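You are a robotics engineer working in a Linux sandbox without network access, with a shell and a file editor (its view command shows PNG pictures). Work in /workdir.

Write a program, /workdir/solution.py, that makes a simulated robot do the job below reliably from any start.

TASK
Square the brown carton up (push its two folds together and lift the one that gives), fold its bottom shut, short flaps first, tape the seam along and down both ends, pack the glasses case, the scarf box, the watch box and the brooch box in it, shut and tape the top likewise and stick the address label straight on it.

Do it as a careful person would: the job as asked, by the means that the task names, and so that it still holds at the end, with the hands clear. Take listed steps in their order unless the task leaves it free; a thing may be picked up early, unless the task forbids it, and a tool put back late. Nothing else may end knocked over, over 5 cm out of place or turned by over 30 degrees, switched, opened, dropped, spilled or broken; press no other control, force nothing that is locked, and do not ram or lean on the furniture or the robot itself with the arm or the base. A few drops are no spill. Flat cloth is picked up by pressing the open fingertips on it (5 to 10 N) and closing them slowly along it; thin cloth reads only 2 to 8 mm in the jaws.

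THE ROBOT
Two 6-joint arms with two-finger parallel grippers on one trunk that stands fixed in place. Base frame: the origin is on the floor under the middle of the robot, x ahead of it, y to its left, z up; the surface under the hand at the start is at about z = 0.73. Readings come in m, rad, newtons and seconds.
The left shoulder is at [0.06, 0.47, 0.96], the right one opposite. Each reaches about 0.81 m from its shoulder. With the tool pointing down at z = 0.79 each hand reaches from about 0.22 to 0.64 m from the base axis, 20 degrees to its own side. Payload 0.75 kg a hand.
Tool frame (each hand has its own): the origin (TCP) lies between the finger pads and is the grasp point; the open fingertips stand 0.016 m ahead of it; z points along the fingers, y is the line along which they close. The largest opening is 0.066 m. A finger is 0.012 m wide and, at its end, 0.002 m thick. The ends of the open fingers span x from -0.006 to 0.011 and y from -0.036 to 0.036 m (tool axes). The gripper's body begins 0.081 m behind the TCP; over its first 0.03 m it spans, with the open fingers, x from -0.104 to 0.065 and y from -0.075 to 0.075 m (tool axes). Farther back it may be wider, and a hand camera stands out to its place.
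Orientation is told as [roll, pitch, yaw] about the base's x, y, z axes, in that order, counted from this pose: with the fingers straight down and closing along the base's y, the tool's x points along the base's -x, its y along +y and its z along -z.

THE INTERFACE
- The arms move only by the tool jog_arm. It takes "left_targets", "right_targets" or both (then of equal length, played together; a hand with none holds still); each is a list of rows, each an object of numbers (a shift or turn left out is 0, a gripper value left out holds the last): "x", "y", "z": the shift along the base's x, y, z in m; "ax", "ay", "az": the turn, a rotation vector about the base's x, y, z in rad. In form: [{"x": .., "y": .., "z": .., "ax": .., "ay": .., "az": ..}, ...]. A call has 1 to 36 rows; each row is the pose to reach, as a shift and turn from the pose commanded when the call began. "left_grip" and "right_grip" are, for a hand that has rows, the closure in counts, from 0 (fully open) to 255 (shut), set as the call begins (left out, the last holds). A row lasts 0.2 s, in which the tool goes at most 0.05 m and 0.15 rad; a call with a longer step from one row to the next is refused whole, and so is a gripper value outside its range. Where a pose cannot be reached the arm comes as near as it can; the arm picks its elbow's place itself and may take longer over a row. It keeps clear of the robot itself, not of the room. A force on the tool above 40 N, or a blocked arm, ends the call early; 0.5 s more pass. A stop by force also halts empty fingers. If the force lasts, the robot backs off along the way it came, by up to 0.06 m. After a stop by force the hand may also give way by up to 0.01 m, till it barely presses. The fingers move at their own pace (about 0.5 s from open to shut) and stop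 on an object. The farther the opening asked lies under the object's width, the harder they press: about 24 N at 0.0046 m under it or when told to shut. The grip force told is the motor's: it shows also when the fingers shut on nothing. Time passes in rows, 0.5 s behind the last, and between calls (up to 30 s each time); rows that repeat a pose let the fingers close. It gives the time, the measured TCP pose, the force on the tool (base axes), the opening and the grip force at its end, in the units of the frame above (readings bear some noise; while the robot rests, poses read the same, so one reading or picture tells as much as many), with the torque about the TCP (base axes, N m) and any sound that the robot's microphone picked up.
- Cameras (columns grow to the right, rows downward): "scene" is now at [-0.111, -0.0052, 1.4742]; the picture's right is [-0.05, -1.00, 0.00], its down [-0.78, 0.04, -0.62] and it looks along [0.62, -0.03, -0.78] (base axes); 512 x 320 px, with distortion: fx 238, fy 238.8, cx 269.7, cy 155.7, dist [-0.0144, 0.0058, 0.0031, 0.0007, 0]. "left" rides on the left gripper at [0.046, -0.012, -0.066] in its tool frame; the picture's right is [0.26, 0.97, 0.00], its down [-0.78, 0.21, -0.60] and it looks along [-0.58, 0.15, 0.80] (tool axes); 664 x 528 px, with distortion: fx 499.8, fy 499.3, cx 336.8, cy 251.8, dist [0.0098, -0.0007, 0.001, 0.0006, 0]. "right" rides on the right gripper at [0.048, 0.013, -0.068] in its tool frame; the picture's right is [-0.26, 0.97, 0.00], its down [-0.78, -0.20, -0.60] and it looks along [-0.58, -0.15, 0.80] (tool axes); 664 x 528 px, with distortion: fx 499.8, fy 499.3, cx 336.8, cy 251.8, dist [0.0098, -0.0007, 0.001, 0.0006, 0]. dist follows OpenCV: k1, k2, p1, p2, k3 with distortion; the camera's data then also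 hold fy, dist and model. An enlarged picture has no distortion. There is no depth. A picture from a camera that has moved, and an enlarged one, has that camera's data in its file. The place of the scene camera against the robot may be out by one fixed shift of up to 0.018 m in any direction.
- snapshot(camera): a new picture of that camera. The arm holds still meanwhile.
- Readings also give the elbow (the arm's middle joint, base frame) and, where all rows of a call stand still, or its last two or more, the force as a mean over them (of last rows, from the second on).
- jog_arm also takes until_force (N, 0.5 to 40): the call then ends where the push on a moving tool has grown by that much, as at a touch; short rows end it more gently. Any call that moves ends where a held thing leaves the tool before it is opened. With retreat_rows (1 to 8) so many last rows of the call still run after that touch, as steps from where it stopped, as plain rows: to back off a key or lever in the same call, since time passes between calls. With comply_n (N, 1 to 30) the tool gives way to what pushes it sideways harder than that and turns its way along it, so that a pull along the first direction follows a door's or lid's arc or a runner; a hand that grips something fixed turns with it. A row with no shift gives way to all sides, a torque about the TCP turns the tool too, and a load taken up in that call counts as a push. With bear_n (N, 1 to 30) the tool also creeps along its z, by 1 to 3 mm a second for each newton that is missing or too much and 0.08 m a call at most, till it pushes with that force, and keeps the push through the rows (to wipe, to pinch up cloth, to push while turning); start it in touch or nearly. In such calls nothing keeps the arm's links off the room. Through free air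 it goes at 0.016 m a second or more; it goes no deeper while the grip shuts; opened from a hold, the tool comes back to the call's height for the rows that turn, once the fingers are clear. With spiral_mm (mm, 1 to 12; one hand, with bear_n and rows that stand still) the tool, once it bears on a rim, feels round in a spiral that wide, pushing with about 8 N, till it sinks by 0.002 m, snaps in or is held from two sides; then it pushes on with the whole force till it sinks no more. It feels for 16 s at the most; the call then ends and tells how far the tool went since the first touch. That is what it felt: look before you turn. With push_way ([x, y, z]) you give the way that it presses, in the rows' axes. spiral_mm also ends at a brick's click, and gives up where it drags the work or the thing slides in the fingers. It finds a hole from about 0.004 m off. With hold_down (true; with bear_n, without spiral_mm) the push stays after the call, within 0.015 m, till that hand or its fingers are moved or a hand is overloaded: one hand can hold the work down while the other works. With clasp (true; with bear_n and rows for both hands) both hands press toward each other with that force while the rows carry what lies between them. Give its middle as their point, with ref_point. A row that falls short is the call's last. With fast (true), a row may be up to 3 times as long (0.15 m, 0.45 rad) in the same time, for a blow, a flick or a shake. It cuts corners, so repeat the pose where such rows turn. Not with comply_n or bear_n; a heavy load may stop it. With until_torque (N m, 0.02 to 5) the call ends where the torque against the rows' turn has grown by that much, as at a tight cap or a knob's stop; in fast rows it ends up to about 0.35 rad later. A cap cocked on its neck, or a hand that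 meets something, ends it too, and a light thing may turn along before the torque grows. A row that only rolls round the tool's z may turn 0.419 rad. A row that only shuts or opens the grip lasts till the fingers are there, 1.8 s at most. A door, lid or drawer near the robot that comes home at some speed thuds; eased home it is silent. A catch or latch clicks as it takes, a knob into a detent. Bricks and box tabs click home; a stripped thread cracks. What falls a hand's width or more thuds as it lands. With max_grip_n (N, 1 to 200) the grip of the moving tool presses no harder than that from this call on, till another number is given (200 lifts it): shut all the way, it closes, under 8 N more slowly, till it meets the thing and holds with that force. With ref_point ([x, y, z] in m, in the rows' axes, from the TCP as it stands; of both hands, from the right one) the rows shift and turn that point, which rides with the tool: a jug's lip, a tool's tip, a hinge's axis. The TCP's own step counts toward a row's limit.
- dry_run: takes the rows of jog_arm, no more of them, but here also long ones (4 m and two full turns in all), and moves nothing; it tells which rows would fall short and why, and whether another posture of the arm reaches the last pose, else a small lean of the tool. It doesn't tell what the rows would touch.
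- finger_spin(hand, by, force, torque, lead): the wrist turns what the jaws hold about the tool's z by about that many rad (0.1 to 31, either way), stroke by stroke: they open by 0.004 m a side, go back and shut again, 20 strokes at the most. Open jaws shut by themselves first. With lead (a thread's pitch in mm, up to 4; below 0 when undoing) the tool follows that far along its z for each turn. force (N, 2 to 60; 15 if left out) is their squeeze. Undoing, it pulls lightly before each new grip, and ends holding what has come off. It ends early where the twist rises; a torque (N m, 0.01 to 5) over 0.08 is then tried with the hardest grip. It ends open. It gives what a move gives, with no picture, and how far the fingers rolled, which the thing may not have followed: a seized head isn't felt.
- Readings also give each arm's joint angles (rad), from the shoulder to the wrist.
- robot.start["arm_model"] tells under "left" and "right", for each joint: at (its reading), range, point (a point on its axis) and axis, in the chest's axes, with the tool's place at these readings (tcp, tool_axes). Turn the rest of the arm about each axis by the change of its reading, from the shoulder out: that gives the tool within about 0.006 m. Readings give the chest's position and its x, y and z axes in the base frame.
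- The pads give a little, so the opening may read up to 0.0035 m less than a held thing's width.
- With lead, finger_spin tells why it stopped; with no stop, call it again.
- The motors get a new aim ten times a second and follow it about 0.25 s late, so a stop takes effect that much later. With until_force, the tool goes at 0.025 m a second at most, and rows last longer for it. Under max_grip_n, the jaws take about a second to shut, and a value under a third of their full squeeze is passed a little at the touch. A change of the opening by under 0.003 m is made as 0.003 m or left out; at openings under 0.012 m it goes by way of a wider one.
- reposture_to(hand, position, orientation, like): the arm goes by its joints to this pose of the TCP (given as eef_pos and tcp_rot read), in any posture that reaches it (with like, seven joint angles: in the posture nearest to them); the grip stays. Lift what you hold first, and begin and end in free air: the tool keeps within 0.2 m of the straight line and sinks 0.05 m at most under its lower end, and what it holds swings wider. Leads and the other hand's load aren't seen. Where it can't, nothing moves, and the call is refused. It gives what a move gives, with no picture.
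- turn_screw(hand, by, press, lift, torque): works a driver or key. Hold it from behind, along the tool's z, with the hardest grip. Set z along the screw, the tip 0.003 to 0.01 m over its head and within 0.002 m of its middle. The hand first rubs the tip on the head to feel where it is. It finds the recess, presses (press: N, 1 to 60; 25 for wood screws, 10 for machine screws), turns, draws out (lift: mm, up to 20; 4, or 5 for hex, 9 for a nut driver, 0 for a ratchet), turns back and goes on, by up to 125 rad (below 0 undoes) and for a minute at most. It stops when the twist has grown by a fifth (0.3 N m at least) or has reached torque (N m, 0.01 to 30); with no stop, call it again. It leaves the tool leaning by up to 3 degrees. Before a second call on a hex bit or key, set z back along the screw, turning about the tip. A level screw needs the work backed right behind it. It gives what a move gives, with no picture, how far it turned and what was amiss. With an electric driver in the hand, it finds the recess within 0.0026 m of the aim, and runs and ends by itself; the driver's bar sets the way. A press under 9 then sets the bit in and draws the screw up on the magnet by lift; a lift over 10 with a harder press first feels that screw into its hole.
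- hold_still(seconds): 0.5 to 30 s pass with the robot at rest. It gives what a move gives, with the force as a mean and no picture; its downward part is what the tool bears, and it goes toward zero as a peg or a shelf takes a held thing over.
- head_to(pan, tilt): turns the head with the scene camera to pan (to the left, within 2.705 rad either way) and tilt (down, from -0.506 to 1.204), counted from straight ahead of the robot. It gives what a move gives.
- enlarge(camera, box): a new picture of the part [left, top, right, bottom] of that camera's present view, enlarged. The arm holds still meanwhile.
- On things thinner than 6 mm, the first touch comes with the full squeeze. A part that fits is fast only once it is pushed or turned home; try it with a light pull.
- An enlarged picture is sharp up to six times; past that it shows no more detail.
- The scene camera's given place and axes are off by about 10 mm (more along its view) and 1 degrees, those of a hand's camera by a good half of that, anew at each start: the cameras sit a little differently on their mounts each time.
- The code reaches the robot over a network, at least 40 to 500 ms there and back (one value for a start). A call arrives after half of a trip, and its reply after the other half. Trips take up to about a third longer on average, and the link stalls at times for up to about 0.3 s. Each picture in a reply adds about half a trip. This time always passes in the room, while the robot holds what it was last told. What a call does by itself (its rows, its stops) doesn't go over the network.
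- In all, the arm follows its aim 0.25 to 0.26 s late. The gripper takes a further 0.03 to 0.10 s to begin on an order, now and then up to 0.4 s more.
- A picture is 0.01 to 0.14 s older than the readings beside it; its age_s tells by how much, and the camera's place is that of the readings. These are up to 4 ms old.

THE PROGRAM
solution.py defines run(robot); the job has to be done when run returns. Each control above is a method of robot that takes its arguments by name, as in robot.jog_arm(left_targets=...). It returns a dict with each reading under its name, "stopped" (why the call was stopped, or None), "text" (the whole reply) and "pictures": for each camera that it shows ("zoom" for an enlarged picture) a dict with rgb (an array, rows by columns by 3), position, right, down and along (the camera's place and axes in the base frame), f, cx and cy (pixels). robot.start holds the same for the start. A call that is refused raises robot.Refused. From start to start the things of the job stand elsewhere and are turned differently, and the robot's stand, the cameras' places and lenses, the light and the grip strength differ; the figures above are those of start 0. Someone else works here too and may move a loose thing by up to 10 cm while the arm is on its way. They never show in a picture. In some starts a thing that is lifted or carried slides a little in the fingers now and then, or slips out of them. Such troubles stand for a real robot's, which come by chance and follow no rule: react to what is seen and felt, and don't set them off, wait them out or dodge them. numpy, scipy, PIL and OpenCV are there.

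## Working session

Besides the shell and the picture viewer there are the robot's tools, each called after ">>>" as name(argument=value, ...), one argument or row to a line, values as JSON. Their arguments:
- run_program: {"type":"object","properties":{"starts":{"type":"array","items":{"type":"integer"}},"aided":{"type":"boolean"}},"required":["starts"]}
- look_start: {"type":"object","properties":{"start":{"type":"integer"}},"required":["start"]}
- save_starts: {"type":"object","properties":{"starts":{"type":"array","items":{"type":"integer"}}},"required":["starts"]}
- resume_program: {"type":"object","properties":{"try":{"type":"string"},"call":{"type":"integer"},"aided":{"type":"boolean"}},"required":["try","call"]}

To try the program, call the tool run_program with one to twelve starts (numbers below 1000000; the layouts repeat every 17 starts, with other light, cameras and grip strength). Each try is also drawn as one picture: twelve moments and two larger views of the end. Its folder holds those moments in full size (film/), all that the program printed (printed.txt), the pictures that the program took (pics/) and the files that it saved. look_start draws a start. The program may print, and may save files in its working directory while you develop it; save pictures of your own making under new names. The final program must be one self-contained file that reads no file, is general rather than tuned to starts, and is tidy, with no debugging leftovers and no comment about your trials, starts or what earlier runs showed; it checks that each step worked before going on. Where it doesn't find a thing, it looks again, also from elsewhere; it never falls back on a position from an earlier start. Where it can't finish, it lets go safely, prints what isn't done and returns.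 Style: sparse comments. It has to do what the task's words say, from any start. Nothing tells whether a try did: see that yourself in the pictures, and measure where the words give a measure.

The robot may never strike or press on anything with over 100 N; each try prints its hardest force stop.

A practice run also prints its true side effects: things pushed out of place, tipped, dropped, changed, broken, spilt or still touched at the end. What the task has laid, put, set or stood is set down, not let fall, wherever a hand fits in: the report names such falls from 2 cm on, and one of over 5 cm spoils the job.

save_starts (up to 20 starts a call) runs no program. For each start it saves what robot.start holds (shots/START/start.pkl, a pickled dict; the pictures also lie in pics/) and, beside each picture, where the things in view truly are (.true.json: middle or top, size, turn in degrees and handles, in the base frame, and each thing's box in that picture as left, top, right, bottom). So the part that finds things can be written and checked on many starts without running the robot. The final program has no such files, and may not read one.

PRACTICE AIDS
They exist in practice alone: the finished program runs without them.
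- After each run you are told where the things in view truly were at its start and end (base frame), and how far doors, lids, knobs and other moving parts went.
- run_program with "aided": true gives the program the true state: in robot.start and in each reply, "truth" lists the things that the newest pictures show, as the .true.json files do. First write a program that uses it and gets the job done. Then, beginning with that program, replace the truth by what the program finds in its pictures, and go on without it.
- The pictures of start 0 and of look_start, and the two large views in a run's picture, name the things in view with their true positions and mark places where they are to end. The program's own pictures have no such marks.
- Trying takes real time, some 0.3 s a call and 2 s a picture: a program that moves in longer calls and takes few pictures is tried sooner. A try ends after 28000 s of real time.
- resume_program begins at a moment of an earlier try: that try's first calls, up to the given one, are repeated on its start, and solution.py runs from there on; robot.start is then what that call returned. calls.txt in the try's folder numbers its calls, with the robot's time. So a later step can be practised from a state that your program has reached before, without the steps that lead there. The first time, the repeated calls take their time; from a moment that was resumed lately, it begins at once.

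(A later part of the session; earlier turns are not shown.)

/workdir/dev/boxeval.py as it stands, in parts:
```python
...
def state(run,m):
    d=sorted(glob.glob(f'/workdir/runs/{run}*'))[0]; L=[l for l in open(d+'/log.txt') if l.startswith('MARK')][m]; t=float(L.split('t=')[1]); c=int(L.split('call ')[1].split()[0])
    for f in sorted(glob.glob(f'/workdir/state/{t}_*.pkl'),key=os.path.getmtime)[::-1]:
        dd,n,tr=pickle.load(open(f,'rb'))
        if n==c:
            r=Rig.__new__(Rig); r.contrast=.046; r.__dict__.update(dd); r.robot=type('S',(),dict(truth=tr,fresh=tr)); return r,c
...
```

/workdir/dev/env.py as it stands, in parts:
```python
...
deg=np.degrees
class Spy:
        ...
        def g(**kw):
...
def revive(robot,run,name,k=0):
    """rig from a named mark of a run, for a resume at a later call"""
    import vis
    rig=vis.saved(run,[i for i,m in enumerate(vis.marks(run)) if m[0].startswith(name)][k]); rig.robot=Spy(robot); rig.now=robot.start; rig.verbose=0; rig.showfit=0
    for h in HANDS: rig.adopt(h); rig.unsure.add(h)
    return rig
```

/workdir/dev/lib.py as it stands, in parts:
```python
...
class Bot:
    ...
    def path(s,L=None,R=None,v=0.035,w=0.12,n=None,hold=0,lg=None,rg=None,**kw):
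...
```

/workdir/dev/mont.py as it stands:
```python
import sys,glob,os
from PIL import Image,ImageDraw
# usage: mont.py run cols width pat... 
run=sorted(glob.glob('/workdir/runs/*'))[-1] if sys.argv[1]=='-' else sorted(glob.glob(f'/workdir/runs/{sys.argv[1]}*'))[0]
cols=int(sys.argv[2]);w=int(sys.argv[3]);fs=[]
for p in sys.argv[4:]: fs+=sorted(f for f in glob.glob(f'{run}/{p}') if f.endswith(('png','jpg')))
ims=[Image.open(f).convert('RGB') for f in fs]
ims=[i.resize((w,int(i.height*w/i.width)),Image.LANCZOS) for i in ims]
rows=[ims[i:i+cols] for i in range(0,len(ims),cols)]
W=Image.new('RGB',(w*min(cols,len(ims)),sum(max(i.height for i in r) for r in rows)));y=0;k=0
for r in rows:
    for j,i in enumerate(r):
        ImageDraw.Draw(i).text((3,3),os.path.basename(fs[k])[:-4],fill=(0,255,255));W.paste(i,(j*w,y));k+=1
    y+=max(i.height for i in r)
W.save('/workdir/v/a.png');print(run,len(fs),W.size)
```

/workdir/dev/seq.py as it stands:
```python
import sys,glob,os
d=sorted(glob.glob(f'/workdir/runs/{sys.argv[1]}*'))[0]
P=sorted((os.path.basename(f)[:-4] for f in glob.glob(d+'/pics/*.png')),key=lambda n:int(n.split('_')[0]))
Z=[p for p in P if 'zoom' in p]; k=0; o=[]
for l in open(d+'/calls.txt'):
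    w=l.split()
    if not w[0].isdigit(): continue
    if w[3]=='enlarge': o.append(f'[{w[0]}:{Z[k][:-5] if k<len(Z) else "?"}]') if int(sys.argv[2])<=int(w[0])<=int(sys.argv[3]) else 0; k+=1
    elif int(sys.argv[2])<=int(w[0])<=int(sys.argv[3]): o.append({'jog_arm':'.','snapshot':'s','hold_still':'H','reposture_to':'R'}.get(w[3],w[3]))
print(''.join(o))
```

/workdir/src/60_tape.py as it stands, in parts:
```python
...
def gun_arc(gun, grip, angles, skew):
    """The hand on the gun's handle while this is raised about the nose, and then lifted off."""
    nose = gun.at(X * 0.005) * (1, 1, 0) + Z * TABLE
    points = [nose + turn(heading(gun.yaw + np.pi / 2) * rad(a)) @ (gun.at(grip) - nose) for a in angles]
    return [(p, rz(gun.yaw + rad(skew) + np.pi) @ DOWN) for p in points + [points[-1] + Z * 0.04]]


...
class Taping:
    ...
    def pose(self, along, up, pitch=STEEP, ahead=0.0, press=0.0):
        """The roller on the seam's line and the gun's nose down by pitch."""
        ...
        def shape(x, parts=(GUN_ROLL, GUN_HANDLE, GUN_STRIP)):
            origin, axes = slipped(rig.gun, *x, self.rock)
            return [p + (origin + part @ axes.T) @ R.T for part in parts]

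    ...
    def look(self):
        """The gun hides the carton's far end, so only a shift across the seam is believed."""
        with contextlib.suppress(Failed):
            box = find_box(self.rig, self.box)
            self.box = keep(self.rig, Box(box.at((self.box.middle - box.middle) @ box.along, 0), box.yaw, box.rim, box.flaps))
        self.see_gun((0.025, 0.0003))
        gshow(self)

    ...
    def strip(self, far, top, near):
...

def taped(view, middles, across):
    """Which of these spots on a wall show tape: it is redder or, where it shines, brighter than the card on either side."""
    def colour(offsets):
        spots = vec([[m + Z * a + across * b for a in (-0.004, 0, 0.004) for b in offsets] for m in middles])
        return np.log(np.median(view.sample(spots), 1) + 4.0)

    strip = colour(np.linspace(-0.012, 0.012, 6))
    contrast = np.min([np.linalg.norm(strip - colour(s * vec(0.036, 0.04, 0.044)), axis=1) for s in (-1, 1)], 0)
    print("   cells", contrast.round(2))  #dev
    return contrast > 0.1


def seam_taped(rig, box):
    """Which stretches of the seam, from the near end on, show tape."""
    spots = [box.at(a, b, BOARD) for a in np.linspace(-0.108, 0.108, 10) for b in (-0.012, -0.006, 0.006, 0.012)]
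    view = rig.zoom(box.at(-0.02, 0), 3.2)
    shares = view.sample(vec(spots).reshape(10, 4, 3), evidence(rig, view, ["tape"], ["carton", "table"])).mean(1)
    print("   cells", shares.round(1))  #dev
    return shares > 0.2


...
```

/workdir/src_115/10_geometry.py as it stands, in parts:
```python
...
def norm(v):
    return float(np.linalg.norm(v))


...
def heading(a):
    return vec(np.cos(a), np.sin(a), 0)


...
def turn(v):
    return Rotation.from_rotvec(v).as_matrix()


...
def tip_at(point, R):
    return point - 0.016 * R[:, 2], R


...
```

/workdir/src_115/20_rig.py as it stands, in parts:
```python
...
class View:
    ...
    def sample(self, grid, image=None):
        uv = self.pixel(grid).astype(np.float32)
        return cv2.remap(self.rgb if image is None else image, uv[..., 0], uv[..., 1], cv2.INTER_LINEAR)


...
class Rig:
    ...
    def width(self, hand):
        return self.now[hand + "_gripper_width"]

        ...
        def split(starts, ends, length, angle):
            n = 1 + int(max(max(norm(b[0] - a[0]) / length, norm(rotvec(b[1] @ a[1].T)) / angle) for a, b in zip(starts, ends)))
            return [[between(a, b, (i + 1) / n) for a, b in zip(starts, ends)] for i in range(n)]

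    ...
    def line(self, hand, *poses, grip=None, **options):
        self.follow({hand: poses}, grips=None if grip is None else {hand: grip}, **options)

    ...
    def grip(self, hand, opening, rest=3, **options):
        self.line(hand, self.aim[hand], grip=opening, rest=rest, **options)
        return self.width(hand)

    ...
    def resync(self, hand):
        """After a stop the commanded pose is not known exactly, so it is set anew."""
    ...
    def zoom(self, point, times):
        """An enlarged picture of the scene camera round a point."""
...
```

View /workdir/runs/119_start59/film.png

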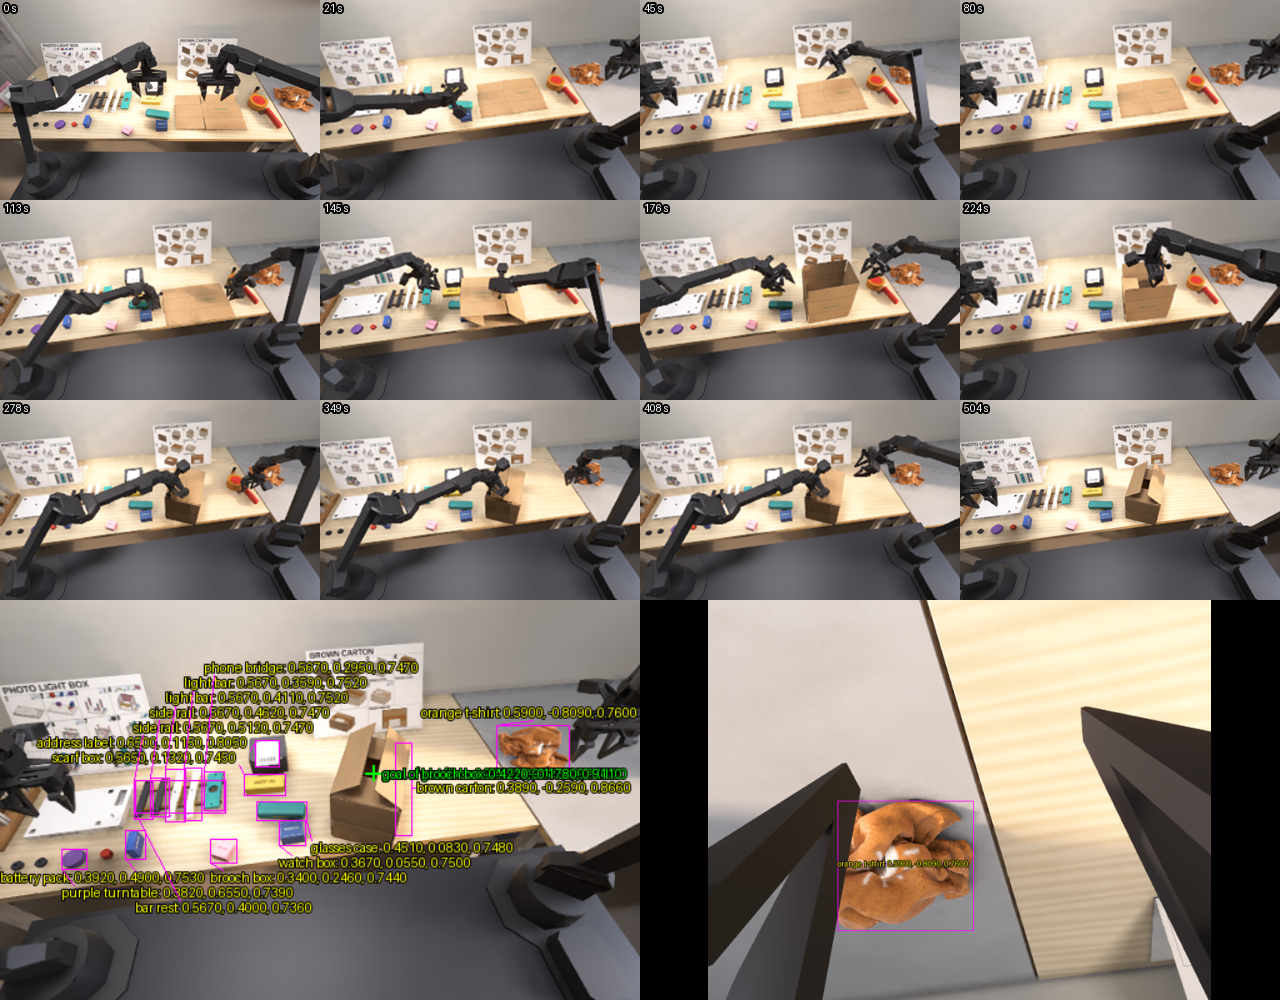

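```bash
cd /workdir && cat > dev/tab4.py <<'E'
import re,sys,glob
for f in sorted(sum([glob.glob(f'/workdir/runs/{r}*/log.txt') for r in sys.argv[1:]],[])):
    t=open(f).read()
    for seg in t.split('MARK off')[1:]:
        seg=seg.split('MARK')[0]; o=''
        for m in re.finditer(r'heard: ([a-z, ]+)|give (\S+?\.\d)|(pre|wall) w',seg):
            o+= m[1].replace('rip','R').replace('snap','S').strip() if m[1] else f'({float(m[2]):.0f})' if m[2] else ' |'+m[3][0]+' '
        c=re.findall(r'cells \[([^\]]*)\]',seg); c=[x for x in c if len(x.split())==3]
        print(f.split('/')[3][9:],''.join('#' if float(x)>.1 else '.' for x in c[-1].split()) if c else '???',o)
E
python dev/tab4.py 119 113_start4[0-2]; python dev/seq.py 119_start59 160 194 | cut -c1-100 | tr '\n' ';'
```

```text
40 #..  |p (0) |w R(-0) |w (-1) |w S
40 ##.  |p (-0) |w R(-1) |w (0) |w S
40 ###  |p (-4)R(-0) |w R(-0) |w (-0) |w S
40 ###  |p (-1)R(-0) |w (-4)(-0) |w R, S, R(-0) |w S
41 ###  |p R(3)(-1) |w R(0) |w R(0) |w S
41 ###  |p (1)R(-1) |w (-1) |w R, S, R(-0) |w S
41 ###  |p (-1)R(-0) |w R(-1) |w S, R(1) |w S
41 ###  |p (-2)R(-0) |w R(0) |w R, S, R(0) |w S
42 ###  |p (-5)(-3)R(0) |w R(0) |w R(-0) |w S
42 ###  |p (2)R(-0) |w R(0) |w R, S, R(-0) |w S
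22 ##.  |p (-2)(0) |w R(-1) |w (1) |w S
22 ###  |p (-5)(-0) |w (-1) |w (1) |w S
22 ..#  |p (-3)(-0) |w (-1) |w (1) |w S
22 ..#  |p (-4)(-2) |w (0) |w S, R(-1) |w S
22 ..#  |p (-5)(-1) |w (-0) |w S, R(0) |w S
22 ..#  |p (-5)(-2)(-0) |w (-0) |w S, R(1) |w S
22 .##  |p (-3)(-0) |w (-0) |w (0) |w S
22 ###  |p (-5)(-5)(-3)(2) |w R(-3)R(0) |w S, R(-1) |w S
23 ...  |p (3)(0) |w (-1) |w (0) |w S
23 ###  |p (-5)(-4)R(-0) |w R(-1) |w (-5)(-4)(0) |w S
23 ..#  |p (-0) |w (-0) |w (-1) |w S
23 ###  |p (-5)(-4)(0) |w (-1) |w R(-0) |w S
48 ###  |p (-3)R(-0) |w R(-0) |w R(1) |w S
48 ###  |p (-4)R(-0) |w R(0) |w R, S, R(0) |w S
50 ###  |p (-5)(-2) |w R(-0) |w R(-0) |w S
50 ..#  |p (-5)(-5)(-5)(-3)(-1) |w (0) |w (1) |w S
50 ###  |p (-2)R(-1) |w R(1) |w R, S, R(-1) |w S
55 ...  |p (6)(-0) |w (0) |w (-0) |w S
55 ...  |p (-0) |w (-1) |w (-4)(0) |w S
55 ###  |p (-3)R(-0) |w R(-1) |w (-5)(-5)(-2) |w S
55 ..#  |p (-2) |w (-2) |w (-5)(-5)(-3)(0) |w S
55 ???  |p (-5)(-3)(-5)(-5)(-5)S
55 .##  |p (-4)(-1) |w (-0) |w (-2) |w S
55 #.#  |p R(-5)(-3)(-1) |w (-1) |w (-0) |w S
55 ###  |p (-5)(-3)(-1) |w (-5)(-5)(-4)(-1) |w (-0) |w S
........R......[175:205]..[178:209].....[184:215].[186:218]......[193:226][194:227];
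```

```bash
cd /workdir && python - <<'E'
import cv2,numpy as np
ims=[cv2.imread(f'runs/119_start{k}/walls.png') for k in (22,23,55,50)]
w=max(i.shape[1] for i in ims)
o=np.vstack([np.pad(i,((0,6),(0,w-i.shape[1]),(0,0))) for i in ims]); o=np.uint8(255*(o/255.)**.7)
cv2.imwrite('v/a.png',cv2.resize(o,None,fx=1700/w,fy=1700/w,interpolation=cv2.INTER_AREA))
E
python dev/mont.py 119_start59 3 500 205_zoom 209_zoom 215_zoom 218_zoom 226_zoom 227_zoom >/dev/null; cp v/a.png v/b.png
python - <<'E'
import cv2,numpy as np
ims=[cv2.imread(f'/workdir/runs/119_start{k}/walls.png') for k in (22,23,55,50)]
w=max(i.shape[1] for i in ims)
o=np.vstack([np.pad(i,((0,6),(0,w-i.shape[1]),(0,0))) for i in ims]); o=np.uint8(255*(o/255.)**.7)
cv2.imwrite('/workdir/v/a.png',cv2.resize(o,None,fx=1700/w,fy=1700/w,interpolation=cv2.INTER_AREA))
E
```

```text
Traceback (most recent call last):
AttributeError: '_idat' object has no attribute 'fileno'

During handling of the above exception, another exception occurred:

Traceback (most recent call last):
  File "/workdir/dev/mont.py", line 15, in <module>
    W.save('/workdir/v/a.png');print(run,len(fs),W.size)
    ~~~~~~^^^^^^^^^^^^^^^^^^^^
ValueError: cannot write empty image
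```

View /workdir/v/a.png

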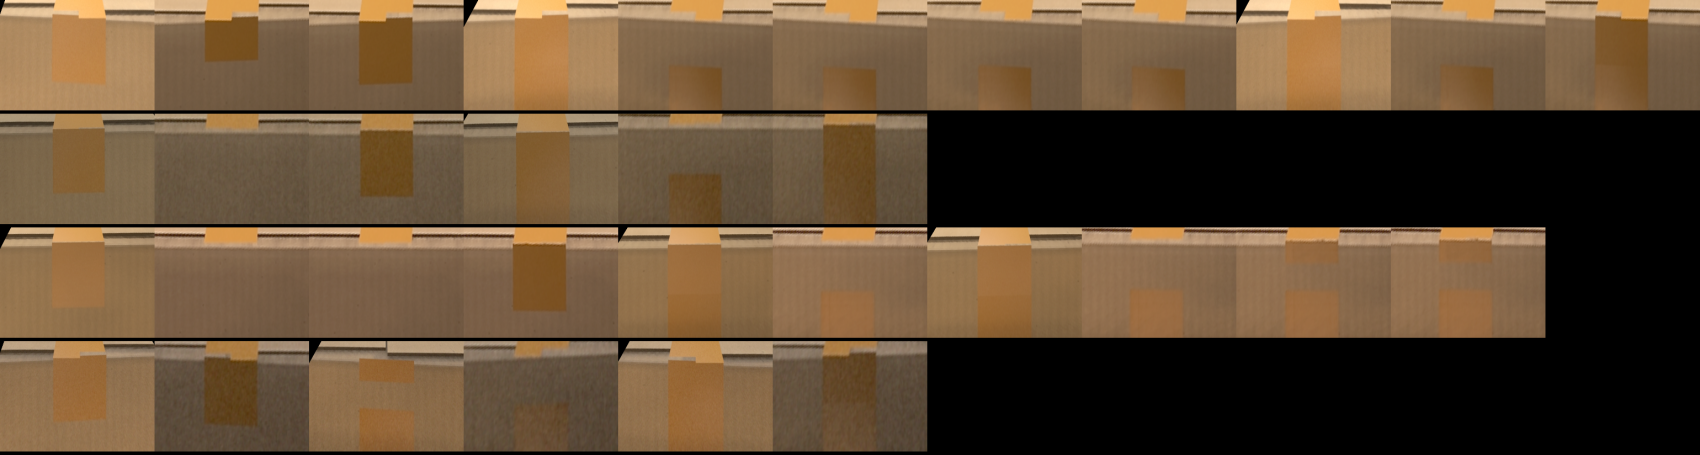

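View /workdir/v/b.png

```bash
cd /workdir && grep -h "cells\|Trouble\|MARK 1[01]" runs/119_start55/log.txt | grep -v "\[.\{30,\}\]" | cut -c1-80 | tr '\n' ';'; echo; grep -h "cells\|Trouble" runs/119_start22/log.txt | grep -v "\[.\{30,\}\]"| cut -c1-80 | tr '\n' ';'; echo; sed -n 1,8p dev/mont.py; python dev/mont.py 119_start59 3 500 '205*' '209*' '215*' '218*' '226*' '227*'
```

```text
   cells [0.24 0.19 0.17];   cells [1. 1. 1. 1. 1. 1. 1. 1. 1. 1.];   cells [0.02 0.04 0.03];   cells [1. 1. 1. 1. 1. 1. 1. 1. 1. 1.];   cells [0.01 0.03 0.04];   cells [1. 1. 1. 1. 1. 1. 1. 1. 1. 1.];   cells [1.03 0.83 0.84];MARK 10:fold_the_top's_short_flaps cpu 2 call 675 t=1239.7;   cells [0.25 0.26 0.33];   cells [1. 1. 1. 1. 1. 1. 1. 1. 1. 1.];   cells [0.08 0.1  0.25];   r -2.1/3.6   give -5.0   r -1.7/3.6   give -3.3   r 2.7/3.6   give -5.0   r 3;   cells [1. 1. 1. 1. 1. 1. 1. 1. 1. 1.];   cells [0.28 0.24 0.33];   cells [1. 1. 1. 1. 1. 1. 1. 1. 1. 1.];   cells [0.09 0.11 0.27];   cells [1. 1. 1. 1. 1. 1. 1. 1. 1. 1.];   cells [0.28 0.09 0.24];   cells [1. 1. 1. 1. 1. 1. 1. 1. 1. 1.];   cells [0.31 0.11 0.27];MARK 11:shut_and_tape_the_top cpu 44 call 1241 t=2126.9;
   cells [0.28 0.33 0.37];   cells [1. 1. 1. 1. 1. 1. 1. 1. 1. 1.];   cells [1.08 0.98 0.03];   cells [1. 1. 1. 1. 1. 1. 1. 1. 1. 1.];   cells [1.03 0.95 0.96];   cells [0.4  0.35 0.37];   cells [1. 1. 1. 1. 1. 1. 1. 1. 1. 1.];   cells [0.03 0.09 0.32];   cells [1. 1. 1. 1. 1. 1. 1. 1. 1. 1.];   cells [0.02 0.07 0.35];   cells [1. 1. 1. 1. 1. 1. 1. 1. 1. 1.];   cells [0.04 0.08 0.34];   cells [1. 1. 1. 1. 1. 1. 1. 1. 1. 1.];   cells [0.02 0.08 0.35];Trouble: the tape does not cover the seam and both ends;   cells [1. 1. 1. 1. 1. 1. 1. 1. 1. 1.];   cells [0.45 0.34 0.32];   cells [1. 1. 1. 1. 1. 1. 1. 1. 1. 1.];   cells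 [0.06 0.11 0.32];   cells [1. 1. 1. 1. 1. 1. 1. 1. 1. 1.];   cells [0.91 0.69 0.47];
import sys,glob,os
from PIL import Image,ImageDraw
# usage: mont.py run cols width pat... 
run=sorted(glob.glob('/workdir/runs/*'))[-1] if sys.argv[1]=='-' else sorted(glob.glob(f'/workdir/runs/{sys.argv[1]}*'))[0]
cols=int(sys.argv[2]);w=int(sys.argv[3]);fs=[]
for p in sys.argv[4:]: fs+=sorted(f for f in glob.glob(f'{run}/{p}') if f.endswith(('png','jpg')))
ims=[Image.open(f).convert('RGB') for f in fs]
ims=[i.resize((w,int(i.height*w/i.width)),Image.LANCZOS) for i in ims]Traceback (most recent call last):
    fh = fp.fileno()
         ^^^^^^^^^
AttributeError: '_idat' object has no attribute 'fileno'

During handling of the above exception, another exception occurred:

Traceback (most recent call last):
  File "/workdir/dev/mont.py", line 15, in <module>
    W.save('/workdir/v/a.png');print(run,len(fs),W.size)
    ~~~~~~^^^^^^^^^^^^^^^^^^^^
ValueError: cannot write empty image
```

```bash
cd /workdir && cat > /tmp/w.py <<'E'
import cv2,glob,numpy as np
old=[];new=[];tag=[]
for f in sorted(glob.glob('/workdir/runs/1[01]*/walls.png')):
    W=cv2.imread(f)
    for k in range(W.shape[1]//280):
        im=W[:,k*280:k*280+280].astype(float)
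        for d in (0.01,0.03,0.049):
            col=lambda offs: np.log(np.median([im[int((0.015+d+a)/.0005),int(round(140-b/.0005))] for a in (-.004,0,.004) for b in offs],0)+4)
            s=col(np.linspace(-.012,.012,6)); old.append(min(np.linalg.norm(s-col(g*np.array([.036,.04,.044]))) for g in (-1,1)))
            colm=lambda offs: np.log(np.median([im[int((0.015+d+a)/.0005),int(round(140-b/.0005))] for a in np.linspace(-.004,.004,5) for b in offs],0)+4)
            new.append(max(min(np.linalg.norm(colm(sh+g*np.array([.016,.018,.02]))-colm(sh+g*np.array([.028,.03,.032]))) for g in (-1,1)) for sh in np.linspace(-.009,.009,7)))
            tag.append(f.split('/')[3]+f':{k}:{d}')
old=np.array(old);new=np.array(new); print(len(old))
b=[0,.03,.05,.07,.09,.11,.13,.15,.17,.2,.3,9]
print(np.histogram(old,b)[0]); print(np.histogram(new,b)[0])
for t,o,n in zip(tag,old,new):
    if .08<o<.17 or .075<n<.16: print(t,round(o,2),round(n,2),end=' | ')
E
python /tmp/w.py;  python dev/mont.py 119_start59 3 500 'pics/205*g' 'pics/209*g' 'pics/215*g' 'pics/218*g' 'pics/226*g' 'pics/227*g'
```

```text
1206
[156 107  48  22  19  12  13   8  39 236 546]
[ 88 194  51  15   9   2   2  21  24 239 561]
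100_start0:0:0.01 0.04 0.08 | 102_start0:0:0.01 0.08 0.04 | 102_start0:0:0.049 0.11 0.04 | 102_start0:5:0.01 0.1 0.05 | 104_start0:0:0.01 0.11 0.05 | 104_start0:0:0.049 0.12 0.03 | 104_start0:4:0.049 0.18 0.16 | 104_start0:8:0.049 0.09 0.05 | 104_start1:2:0.049 0.16 0.17 | 104_start3:14:0.03 0.16 0.18 | 104_start6:13:0.01 0.08 0.04 | 105_start12:1:0.049 0.08 0.03 | 105_start12:4:0.049 0.08 0.04 | 105_start12:6:0.03 0.09 0.04 | 105_start12:6:0.049 0.14 0.22 | 105_start12:8:0.049 0.16 0.24 | 105_start12:9:0.049 0.12 0.21 | 105_start15:3:0.01 0.11 0.17 | 105_start15:5:0.01 0.1 0.12 | 105_start15:7:0.03 0.08 0.06 | 105_start15:7:0.049 0.1 0.04 | 105_start16:1:0.049 0.02 0.08 | 105_start16:5:0.01 0.05 0.08 | 105_start16:9:0.049 0.02 0.08 | 105_start18:5:0.049 0.1 0.06 | 105_start21:4:0.049 0.1 0.05 | 105_start21:5:0.049 0.16 0.18 | 105_start21:6:0.049 0.13 0.18 | 105_start21:7:0.03 0.17 0.15 | 105_start21:7:0.049 0.15 0.18 | 105_start23:2:0.049 0.03 0.08 | 106_start15:0:0.03 0.08 0.08 | 106_start15:2:0.049 0.14 0.12 | 107_start16:0:0.049 0.09 0.07 | 110_start29:5:0.049 0.14 0.2 | 113_start36:0:0.049 0.24 0.16 | 113_start41:0:0.049 0.17 0.17 | 113_start41:2:0.03 0.14 0.22 | 113_start41:4:0.03 0.13 0.22 | 113_start41:6:0.03 0.14 0.24 | 113_start41:8:0.03 0.13 0.21 | 113_start41:10:0.03 0.12 0.21 | 113_start41:12:0.03 0.13 0.22 | 113_start41:12:0.049 0.2 0.16 | 113_start41:14:0.03 0.14 0.23 | 113_start41:16:0.03 0.13 0.23 | 113_start41:18:0.03 0.15 0.22 | 113_start41:20:0.03 0.14 0.22 | 113_start41:22:0.03 0.13 0.23 | 113_start41:24:0.03 0.14 0.23 | 113_start43:0:0.049 0.11 0.14 | 117_start50:0:0.01 0.08 0.25 | 117_start50:0:0.03 0.11 0.08 | 117_start50:0:0.049 0.27 0.08 | 117_start50:1:0.01 0.09 0.1 | 117_start50:1:0.03 0.06 0.09 | 117_start50:1:0.049 0.02 0.1 | 117_start50:2:0.01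 0.1 0.29 | 117_start50:2:0.03 0.21 0.09 | 117_start50:2:0.049 0.29 0.1 | 117_start50:3:0.01 0.1 0.06 | 117_start50:3:0.049 0.11 0.06 | 117_start50:4:0.01 0.11 0.28 | 117_start50:4:0.03 0.16 0.09 | 117_start50:4:0.049 0.25 0.1 | 117_start50:5:0.01 0.09 0.07 | 117_start50:5:0.03 0.05 0.14 | 117_start50:5:0.049 0.04 0.11 | 117_start50:6:0.01 0.06 0.09 | 117_start50:6:0.03 0.05 0.1 | 117_start50:6:0.049 0.11 0.07 | 117_start55:0:0.049 0.16 0.18 | 119_start22:7:0.03 0.08 0.05 | 119_start22:9:0.03 0.11 0.05 | 119_start50:3:0.03 0.12 0.05 | 119_start55:5:0.03 0.1 0.04 | 119_start55:7:0.01 0.09 0.03 | 119_start55:7:0.03 0.11 0.04 | 119_start55:8:0.03 0.09 0.05 | 119_start55:9:0.03 0.11 0.04 | /workdir/runs/119_start59 6 (1500, 624)
```

View /workdir/v/a.png

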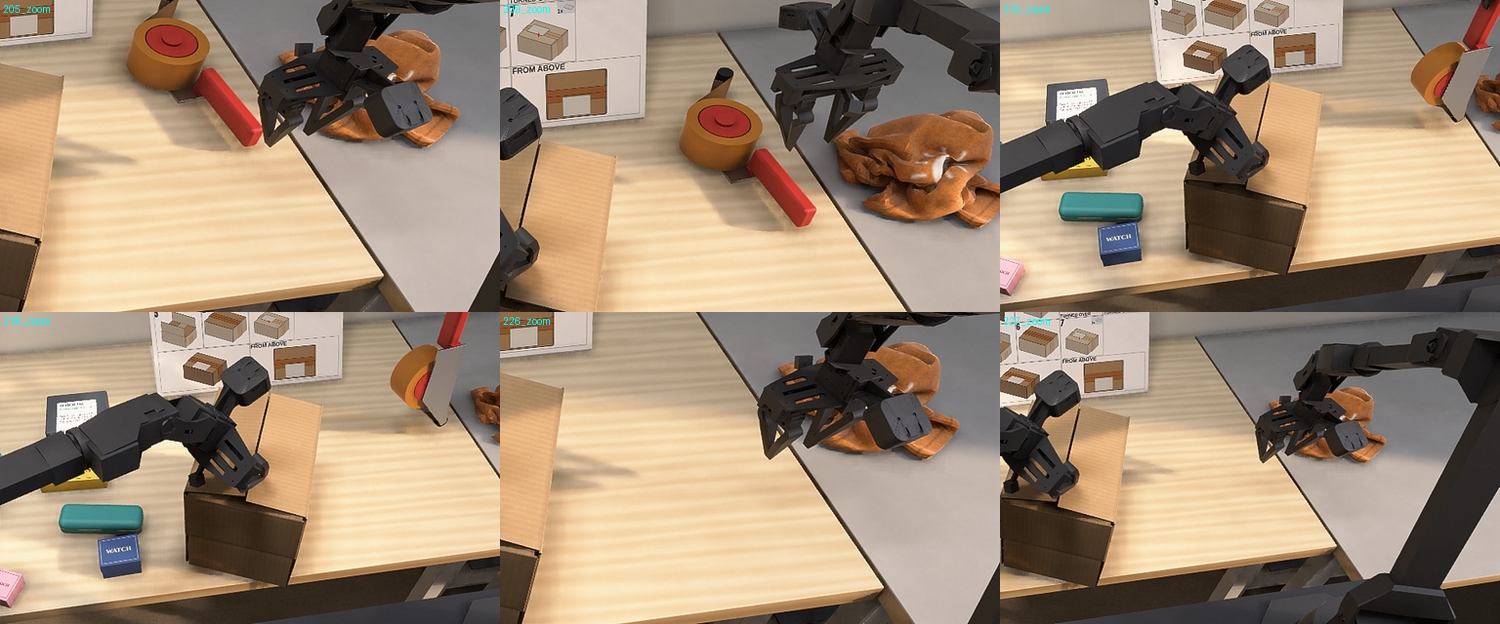

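```bash
cd /workdir && python - <<'E'
p='src/60_tape.py'; s=open(p).read()
a=s.index('def taped('); b=s.index('def seam_taped')
s=s[:a]+'''def taped(view, middles, across):
    """Which of these spots on a wall show tape: the colour changes sharply at both its edges."""
    def colour(offset):
        spots = vec([[m + Z * a + across * (offset + b) for a in np.linspace(-0.004, 0.004, 5) for b in (-0.002, 0, 0.002)] for m in middles])
        return np.log(np.median(view.sample(spots), 1) + 4.0)

    steps = [[colour(shift + side * 0.018) - colour(shift + side * 0.03) for side in (-1, 1)] for shift in np.linspace(-0.009, 0.009, 7)]
    contrast = np.linalg.norm(steps, axis=-1).min(1).max(0)
    print("   cells", contrast.round(2))  #dev
    return contrast > 0.12


'''+s[b:]
open(p,'w').write(s)
E
sed -n '166,193p' runs/119_start59/calls.txt | cut -c1-130; ls runs/119_start59/pics | sed -n '/^21[5-9]/p;/^22[0-6]/p' | grep png | tr '\n' ' '; cat runs/119_start59/pics/../film/* 2>/dev/null | head -c 0; grep -n "bring_gun_home\|hanging" -l runs/1[01]*/log.txt | tr '\n' ' '
```

```text
166 284.7 s jog_arm
167 289.4 s jog_arm
168 290.2 s reposture_to
169 291.6 s jog_arm
170 293.4 s jog_arm
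171 298.2 s jog_arm
172 299.3 s jog_arm
173 304.1 s jog_arm
174 305.3 s jog_arm
175 305.4 s enlarge
176 310.9 s jog_arm
177 312.3 s jog_arm
178 312.4 s enlarge
179 313.6 s jog_arm
180 314.8 s jog_arm
181 316.2 s jog_arm
182 320.4 s jog_arm
183 325.7 s jog_arm
184 325.8 s enlarge
185 330.6 s jog_arm
186 330.7 s enlarge
187 338.5 s jog_arm
188 339.9 s jog_arm
189 341.2 s jog_arm
190 342.6 s jog_arm
191 347.6 s jog_arm
192 349.0 s jog_arm
193 349.1 s enlarge
215_zoom.png 218_zoom.png 226_zoom.png runs/109_start14/log.txt runs/119_start59/log.txt 
```

```bash
cd /workdir && cat > dev/step.py <<'E'
from env import *
import env
def run(robot):
    rig=revive(robot,'119_start59','4:')
    def z(t):
        rig.zoom(vec(.45,-.58,.77),3.2); g=rig.robot.fresh.get('red tape gun'); print(t,rig.pose('right')[0],rig.width('right'),g and (g['centre'],g['yaw'],g['tilt'],g['handles']))
    z('laid'); rig.look('right')
    rig.grip('right',0.05,max_grip_n=200); z('open'); z('open2')
    print(rig.things['tape gun'].middle,deg(rig.things['tape gun'].yaw))
E
```

```text
(no output)
```

>>> resume_program(
  try="119_start59",
  call=187,
  aided=true,
)

```text
start 59: the program ran to its end; ended at 341 s after 5 calls; force stops 0; side effects: tape gun on the floor; carton back bottom is still touched; carton front bottom is still touched; picture: runs/120_start59/film.png
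truly, at the start (base frame, m): brown carton middle [0.487, -0.145, 0.732], turned -90.0 degrees; glasses case middle [0.451, 0.083, 0.748], turned 80.0 degrees; brown carton inside top [0.442, -0.145, 0.818], turned -90.0 degrees; scarf box middle [0.565, 0.132, 0.745], turned 87.0 degrees; watch box middle [0.367, 0.055, 0.75], turned -88.0 degrees; brooch box middle [0.34, 0.246, 0.744], turned -116.0 degrees; address label middle [0.65, 0.115, 0.805], turned -90.0 degrees; brown carton left bottom flap middle [0.397, -0.11, 0.739], turned to 0.0 degrees (shut 90.0, open 0.0); brown carton front bottom flap middle [0.393, -0.145, 0.732], turned to 0.0 degrees (shut 90.0, open 0.0); brown carton back bottom flap middle [0.393, -0.315, 0.742], turned to 0.0 degrees (shut 90.0, open 0.0); brown carton left wall middle [0.487, -0.11, 0.739], turned to 2.0 degrees (shut 90.0, open 0.0); brown carton back wall middle [0.487, -0.315, 0.742], turned to 178.0 degrees (shut 90.0, open 0.0); brown carton left top flap middle [0.577, -0.11, 0.739], turned to 0.0 degrees (shut 90.0, open 0.0); brown carton front top flap middle [0.581, -0.145, 0.732], turned to 0.0 degrees (shut 90.0, open 0.0); phone bridge middle [0.567, 0.295, 0.747], turned -90.0 degrees; brown carton back top flap middle [0.581, -0.315, 0.742], turned to 0.0 degrees (shut 90.0, open 0.0)
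truly, at the end (base frame, m): brown carton middle [0.39, -0.258, 0.866], turned -22.0 degrees; glasses case middle [0.451, 0.083, 0.748], turned 80.0 degrees; brown carton inside top [0.423, -0.178, 0.911], turned -22.0 degrees; scarf box middle [0.565, 0.132, 0.745], turned 87.0 degrees; watch box middle [0.367, 0.055, 0.75], turned -88.0 degrees; brooch box middle [0.34, 0.246, 0.744], turned -116.0 degrees; address label middle [0.65, 0.115, 0.805], turned -90.0 degrees; brown carton left bottom flap middle [0.352, -0.151, 0.913], turned to 89.8 degrees (shut 90.0, open 0.0); brown carton back bottom flap middle [0.445, -0.139, 0.924], turned to 80.7 degrees (shut 90.0, open 0.0); brown carton front bottom flap middle [0.406, -0.219, 0.923], turned to 82.5 degrees (shut 90.0, open 0.0); brown carton left wall middle [0.313, -0.133, 0.866], turned to 87.8 degrees (shut 90.0, open 0.0); brown carton left top flap middle [0.313, -0.133, 0.777], turned to 0.0 degrees (shut 90.0, open 0.0); brown carton front top flap middle [0.39, -0.256, 0.773], turned to 2.4 degrees (shut 90.0, open 0.0); orange t-shirt middle [0.59, -0.809, 0.76], its own corners (two of the hem, then the upper outer ends) [[0.603, -0.843, 0.737], [0.607, -0.816, 0.731], [0.675, -0.751, 0.731], [0.489, -0.837, 0.731]], the middle of its top edge [0.572, -0.765, 0.732], 21% lying open; label feeder middle [0.676, 0.115, 0.767], turned -90.0 degrees
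truly, parts that move: brown carton left bottom flap turns from 90 (shut) to 0 (open) degrees: 0 at the start, 0 to 147.8 on the way, 89.8 at the end; brown carton front bottom flap turns from 90 (shut) to 0 (open) degrees: 0 at the start, -1.4 to 90.3 on the way, 82.5 at the end; brown carton back bottom flap turns from 90 (shut) to 0 (open) degrees: 0 at the start, -1.6 to 90.3 on the way, 80.7 at the end; brown carton left wall turns from 90 (shut) to 0 (open) degrees: 2 at the start, 2 to 135 on the way, 87.8 at the end; brown carton back wall turns from 90 (shut) to 0 (open) degrees: 178 at the start, 45 to 178 on the way, 92.2 at the end; brown carton left top flap turns from 90 (shut) to 0 (open) degrees: 0 at the start, 0 to 0 on the way, 0 at the end; brown carton front top flap turns from 90 (shut) to 0 (open) degrees: 0 at the start, -0.2 to 3.3 on the way, 2.4 at the end; brown carton back top flap turns from 90 (shut) to 0 (open) degrees: 0 at the start, -1.9 to 2.5 on the way, -0.3 at the end
```

```bash
cd /workdir && cat runs/120_start59/log.txt; python dev/mont.py 120_start59 4 420 'pics/*zoom.png' 'pics/00[1-9]*right.png'; python - <<'E'
import sys; sys.path.insert(0,'/workdir/dev')
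from boxeval import *
r,c=state('119_start59',4); g=r.things['tape gun']; print(g.middle,deg(g.yaw),g.at(GUN_TAIL),g.at(np.zeros(3)))
E
```

```text
laid [ 0.417 -0.595  0.801] 0.0223 ([0.313, -0.597, 0.76], -170.0, 166, [[0.405, -0.598, 0.782]])
   [3]>> heard: thud, thud
open [ 0.416 -0.596  0.8  ] 0.05 None
open2 [ 0.416 -0.596  0.8  ] 0.05 None
[ 0.477 -0.576  0.759] 11.105863256094501
/workdir/runs/120_start59 3 (1260, 262)
[ 0.477 -0.576  0.759] 11.105863256094501 [ 0.41  -0.597  0.759] [ 0.653 -0.588  0.759]
```

View /workdir/v/a.png

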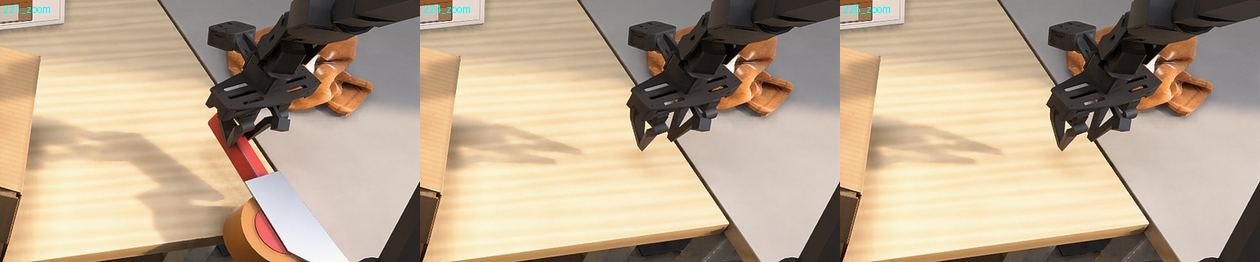

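```bash
cd /workdir && cat > dev/step.py <<'E'
from env import *
import env
def z(rig,t):
    rig.zoom(vec(.52,-.58,.87),2.6); g=rig.robot.fresh.get('red tape gun'); p,R=rig.pose('right')
    if g: d=vec(g['centre'])-g['handles'][0]; print(t,p,'z',R[:,2].round(2),'x',R[:,0].round(2),rig.width('right'),'d',d,g['yaw'],g['tilt'],'h',vec(g['handles'][0])-p)
def run(robot):
    rig=revive(robot,'119_start59','4:'); home=rig.things['tape gun']
    z(rig,'hang'); rig.weight['right']=GUN_WEIGHT,np.zeros(3); rig.resync('right'); z(rig,'sync')
    opts=[[tip_at(p - Z * 0.002, turn(heading(home.yaw - np.pi / 2) * rad(lean)) @ R) for (p, R), lean in zip(gun_arc(home, GUN_TAIL, range(0, 76, 15), skew), (0, 0, 0, 10, 20, 32, 32))][::-1] for skew in (0,180)]
    down=max(opts,key=lambda w:np.trace(w[-1][1].T@rig.pose('right')[1]))
    rig.line('right',down[0],speed=.015); z(rig,'home')
    for k in range(1,5): rig.line('right',down[k],speed=.01); z(rig,k)
E
```

```text
(no output)
```

>>> resume_program(
  try="119_start59",
  call=184,
  aided=true,
)

```text
start 59: the program ran to its end; ended at 337 s after 13 calls; force stops 0; side effects: carton back bottom is still touched; carton front bottom is still touched; tape gun is still touched; picture: runs/121_start59/film.png
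truly, at the start (base frame, m): brown carton middle [0.487, -0.145, 0.732], turned -90.0 degrees; glasses case middle [0.451, 0.083, 0.748], turned 80.0 degrees; brown carton inside top [0.442, -0.145, 0.818], turned -90.0 degrees; scarf box middle [0.565, 0.132, 0.745], turned 87.0 degrees; watch box middle [0.367, 0.055, 0.75], turned -88.0 degrees; brooch box middle [0.34, 0.246, 0.744], turned -116.0 degrees; address label middle [0.65, 0.115, 0.805], turned -90.0 degrees; brown carton left bottom flap middle [0.397, -0.11, 0.739], turned to 0.0 degrees (shut 90.0, open 0.0); brown carton front bottom flap middle [0.393, -0.145, 0.732], turned to 0.0 degrees (shut 90.0, open 0.0); brown carton back bottom flap middle [0.393, -0.315, 0.742], turned to 0.0 degrees (shut 90.0, open 0.0); brown carton left wall middle [0.487, -0.11, 0.739], turned to 2.0 degrees (shut 90.0, open 0.0); brown carton back wall middle [0.487, -0.315, 0.742], turned to 178.0 degrees (shut 90.0, open 0.0); brown carton left top flap middle [0.577, -0.11, 0.739], turned to 0.0 degrees (shut 90.0, open 0.0); brown carton front top flap middle [0.581, -0.145, 0.732], turned to 0.0 degrees (shut 90.0, open 0.0); phone bridge middle [0.567, 0.295, 0.747], turned -90.0 degrees; brown carton back top flap middle [0.581, -0.315, 0.742], turned to 0.0 degrees (shut 90.0, open 0.0)
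truly, at the end (base frame, m): brown carton middle [0.39, -0.258, 0.866], turned -22.0 degrees; glasses case middle [0.451, 0.083, 0.748], turned 80.0 degrees; brown carton inside top [0.422, -0.178, 0.911], turned -22.0 degrees; scarf box middle [0.565, 0.132, 0.745], turned 87.0 degrees; watch box middle [0.367, 0.055, 0.75], turned -88.0 degrees; brooch box middle [0.34, 0.246, 0.744], turned -116.0 degrees; address label middle [0.65, 0.115, 0.805], turned -90.0 degrees; brown carton left bottom flap middle [0.352, -0.151, 0.913], turned to 89.8 degrees (shut 90.0, open 0.0); brown carton back bottom flap middle [0.445, -0.139, 0.924], turned to 80.9 degrees (shut 90.0, open 0.0); brown carton front bottom flap middle [0.406, -0.219, 0.923], turned to 82.7 degrees (shut 90.0, open 0.0); brown carton left wall middle [0.313, -0.133, 0.866], turned to 87.8 degrees (shut 90.0, open 0.0); red tape gun middle [0.543, -0.57, 0.826], turned 5.0 degrees; brown carton right bottom flap middle [0.499, -0.208, 0.913], turned to 89.8 degrees (shut 90.0, open 0.0); brown carton left top flap middle [0.313, -0.133, 0.777], turned to 0.0 degrees (shut 90.0, open 0.0); brown carton front top flap middle [0.39, -0.257, 0.773], turned to 2.5 degrees (shut 90.0, open 0.0); brown carton right top flap middle [0.538, -0.225, 0.777], turned to -0.0 degrees (shut 90.0, open 0.0)
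truly, parts that move: brown carton left bottom flap turns from 90 (shut) to 0 (open) degrees: 0 at the start, 0 to 147.8 on the way, 89.8 at the end; brown carton front bottom flap turns from 90 (shut) to 0 (open) degrees: 0 at the start, -1.4 to 90.3 on the way, 82.7 at the end; brown carton back bottom flap turns from 90 (shut) to 0 (open) degrees: 0 at the start, -1.6 to 90.3 on the way, 80.9 at the end; brown carton left wall turns from 90 (shut) to 0 (open) degrees: 2 at the start, 2 to 135 on the way, 87.8 at the end; brown carton back wall turns from 90 (shut) to 0 (open) degrees: 178 at the start, 45 to 178 on the way, 92.2 at the end; brown carton left top flap turns from 90 (shut) to 0 (open) degrees: 0 at the start, 0 to 0 on the way, 0 at the end; brown carton front top flap turns from 90 (shut) to 0 (open) degrees: 0 at the start, -0.2 to 3.3 on the way, 2.5 at the end; brown carton back top flap turns from 90 (shut) to 0 (open) degrees: 0 at the start, -1.9 to 2.5 on the way, -0.4 at the end
```

```bash
cd /workdir && cat runs/121_start59/log.txt; python dev/mont.py 121_start59 4 420 'pics/*zoom.png'
```

```text
hang [ 0.566 -0.59   1.025] z [-0. -0. -1.] x [-0.99 -0.14  0.  ] 0.0218 d [ 0.     0.017 -0.094] -1.0 89 h [-0.002 -0.002 -0.022]
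sync [ 0.567 -0.59   1.017] z [-0.02  0.   -1.  ] x [-0.99 -0.14  0.02] 0.0218 d [-0.002  0.018 -0.093] 39.0 90 h [-0.003 -0.002 -0.023]
home [ 0.609 -0.558  1.024] z [ 0.52  0.1  -0.85] x [-0.83 -0.17 -0.53] 0.0218 d [ 0.012  0.019 -0.092] 10.0 81 h [ 0.005 -0.    -0.025]
1 [ 0.611 -0.559  0.995] z [ 0.55  0.1  -0.83] x [-0.81 -0.18 -0.56] 0.0224 d [ 0.016  0.015 -0.092] -7.0 79 h [ 0.007 -0.001 -0.023]
2 [ 0.553 -0.57   0.975] z [ 0.35  0.07 -0.93] x [-0.91 -0.19 -0.36] 0.023 d [ 0.041  0.015 -0.085] -2.0 63 h [ 0.006 -0.001 -0.022]
3 [ 0.5   -0.581  0.942] z [ 0.19  0.03 -0.98] x [-0.96 -0.19 -0.19] 0.0232 d [ 0.06   0.019 -0.071] 2.0 48 h [ 0.008 -0.002 -0.02 ]
4 [ 0.458 -0.592  0.894] z [ 0.01 -0.   -1.  ] x [-0.98 -0.19 -0.01] 0.0232 d [ 0.077  0.023 -0.05 ] 5.0 32 h [ 0.008 -0.001 -0.018]
/workdir/runs/121_start59 8 (1680, 524)
```

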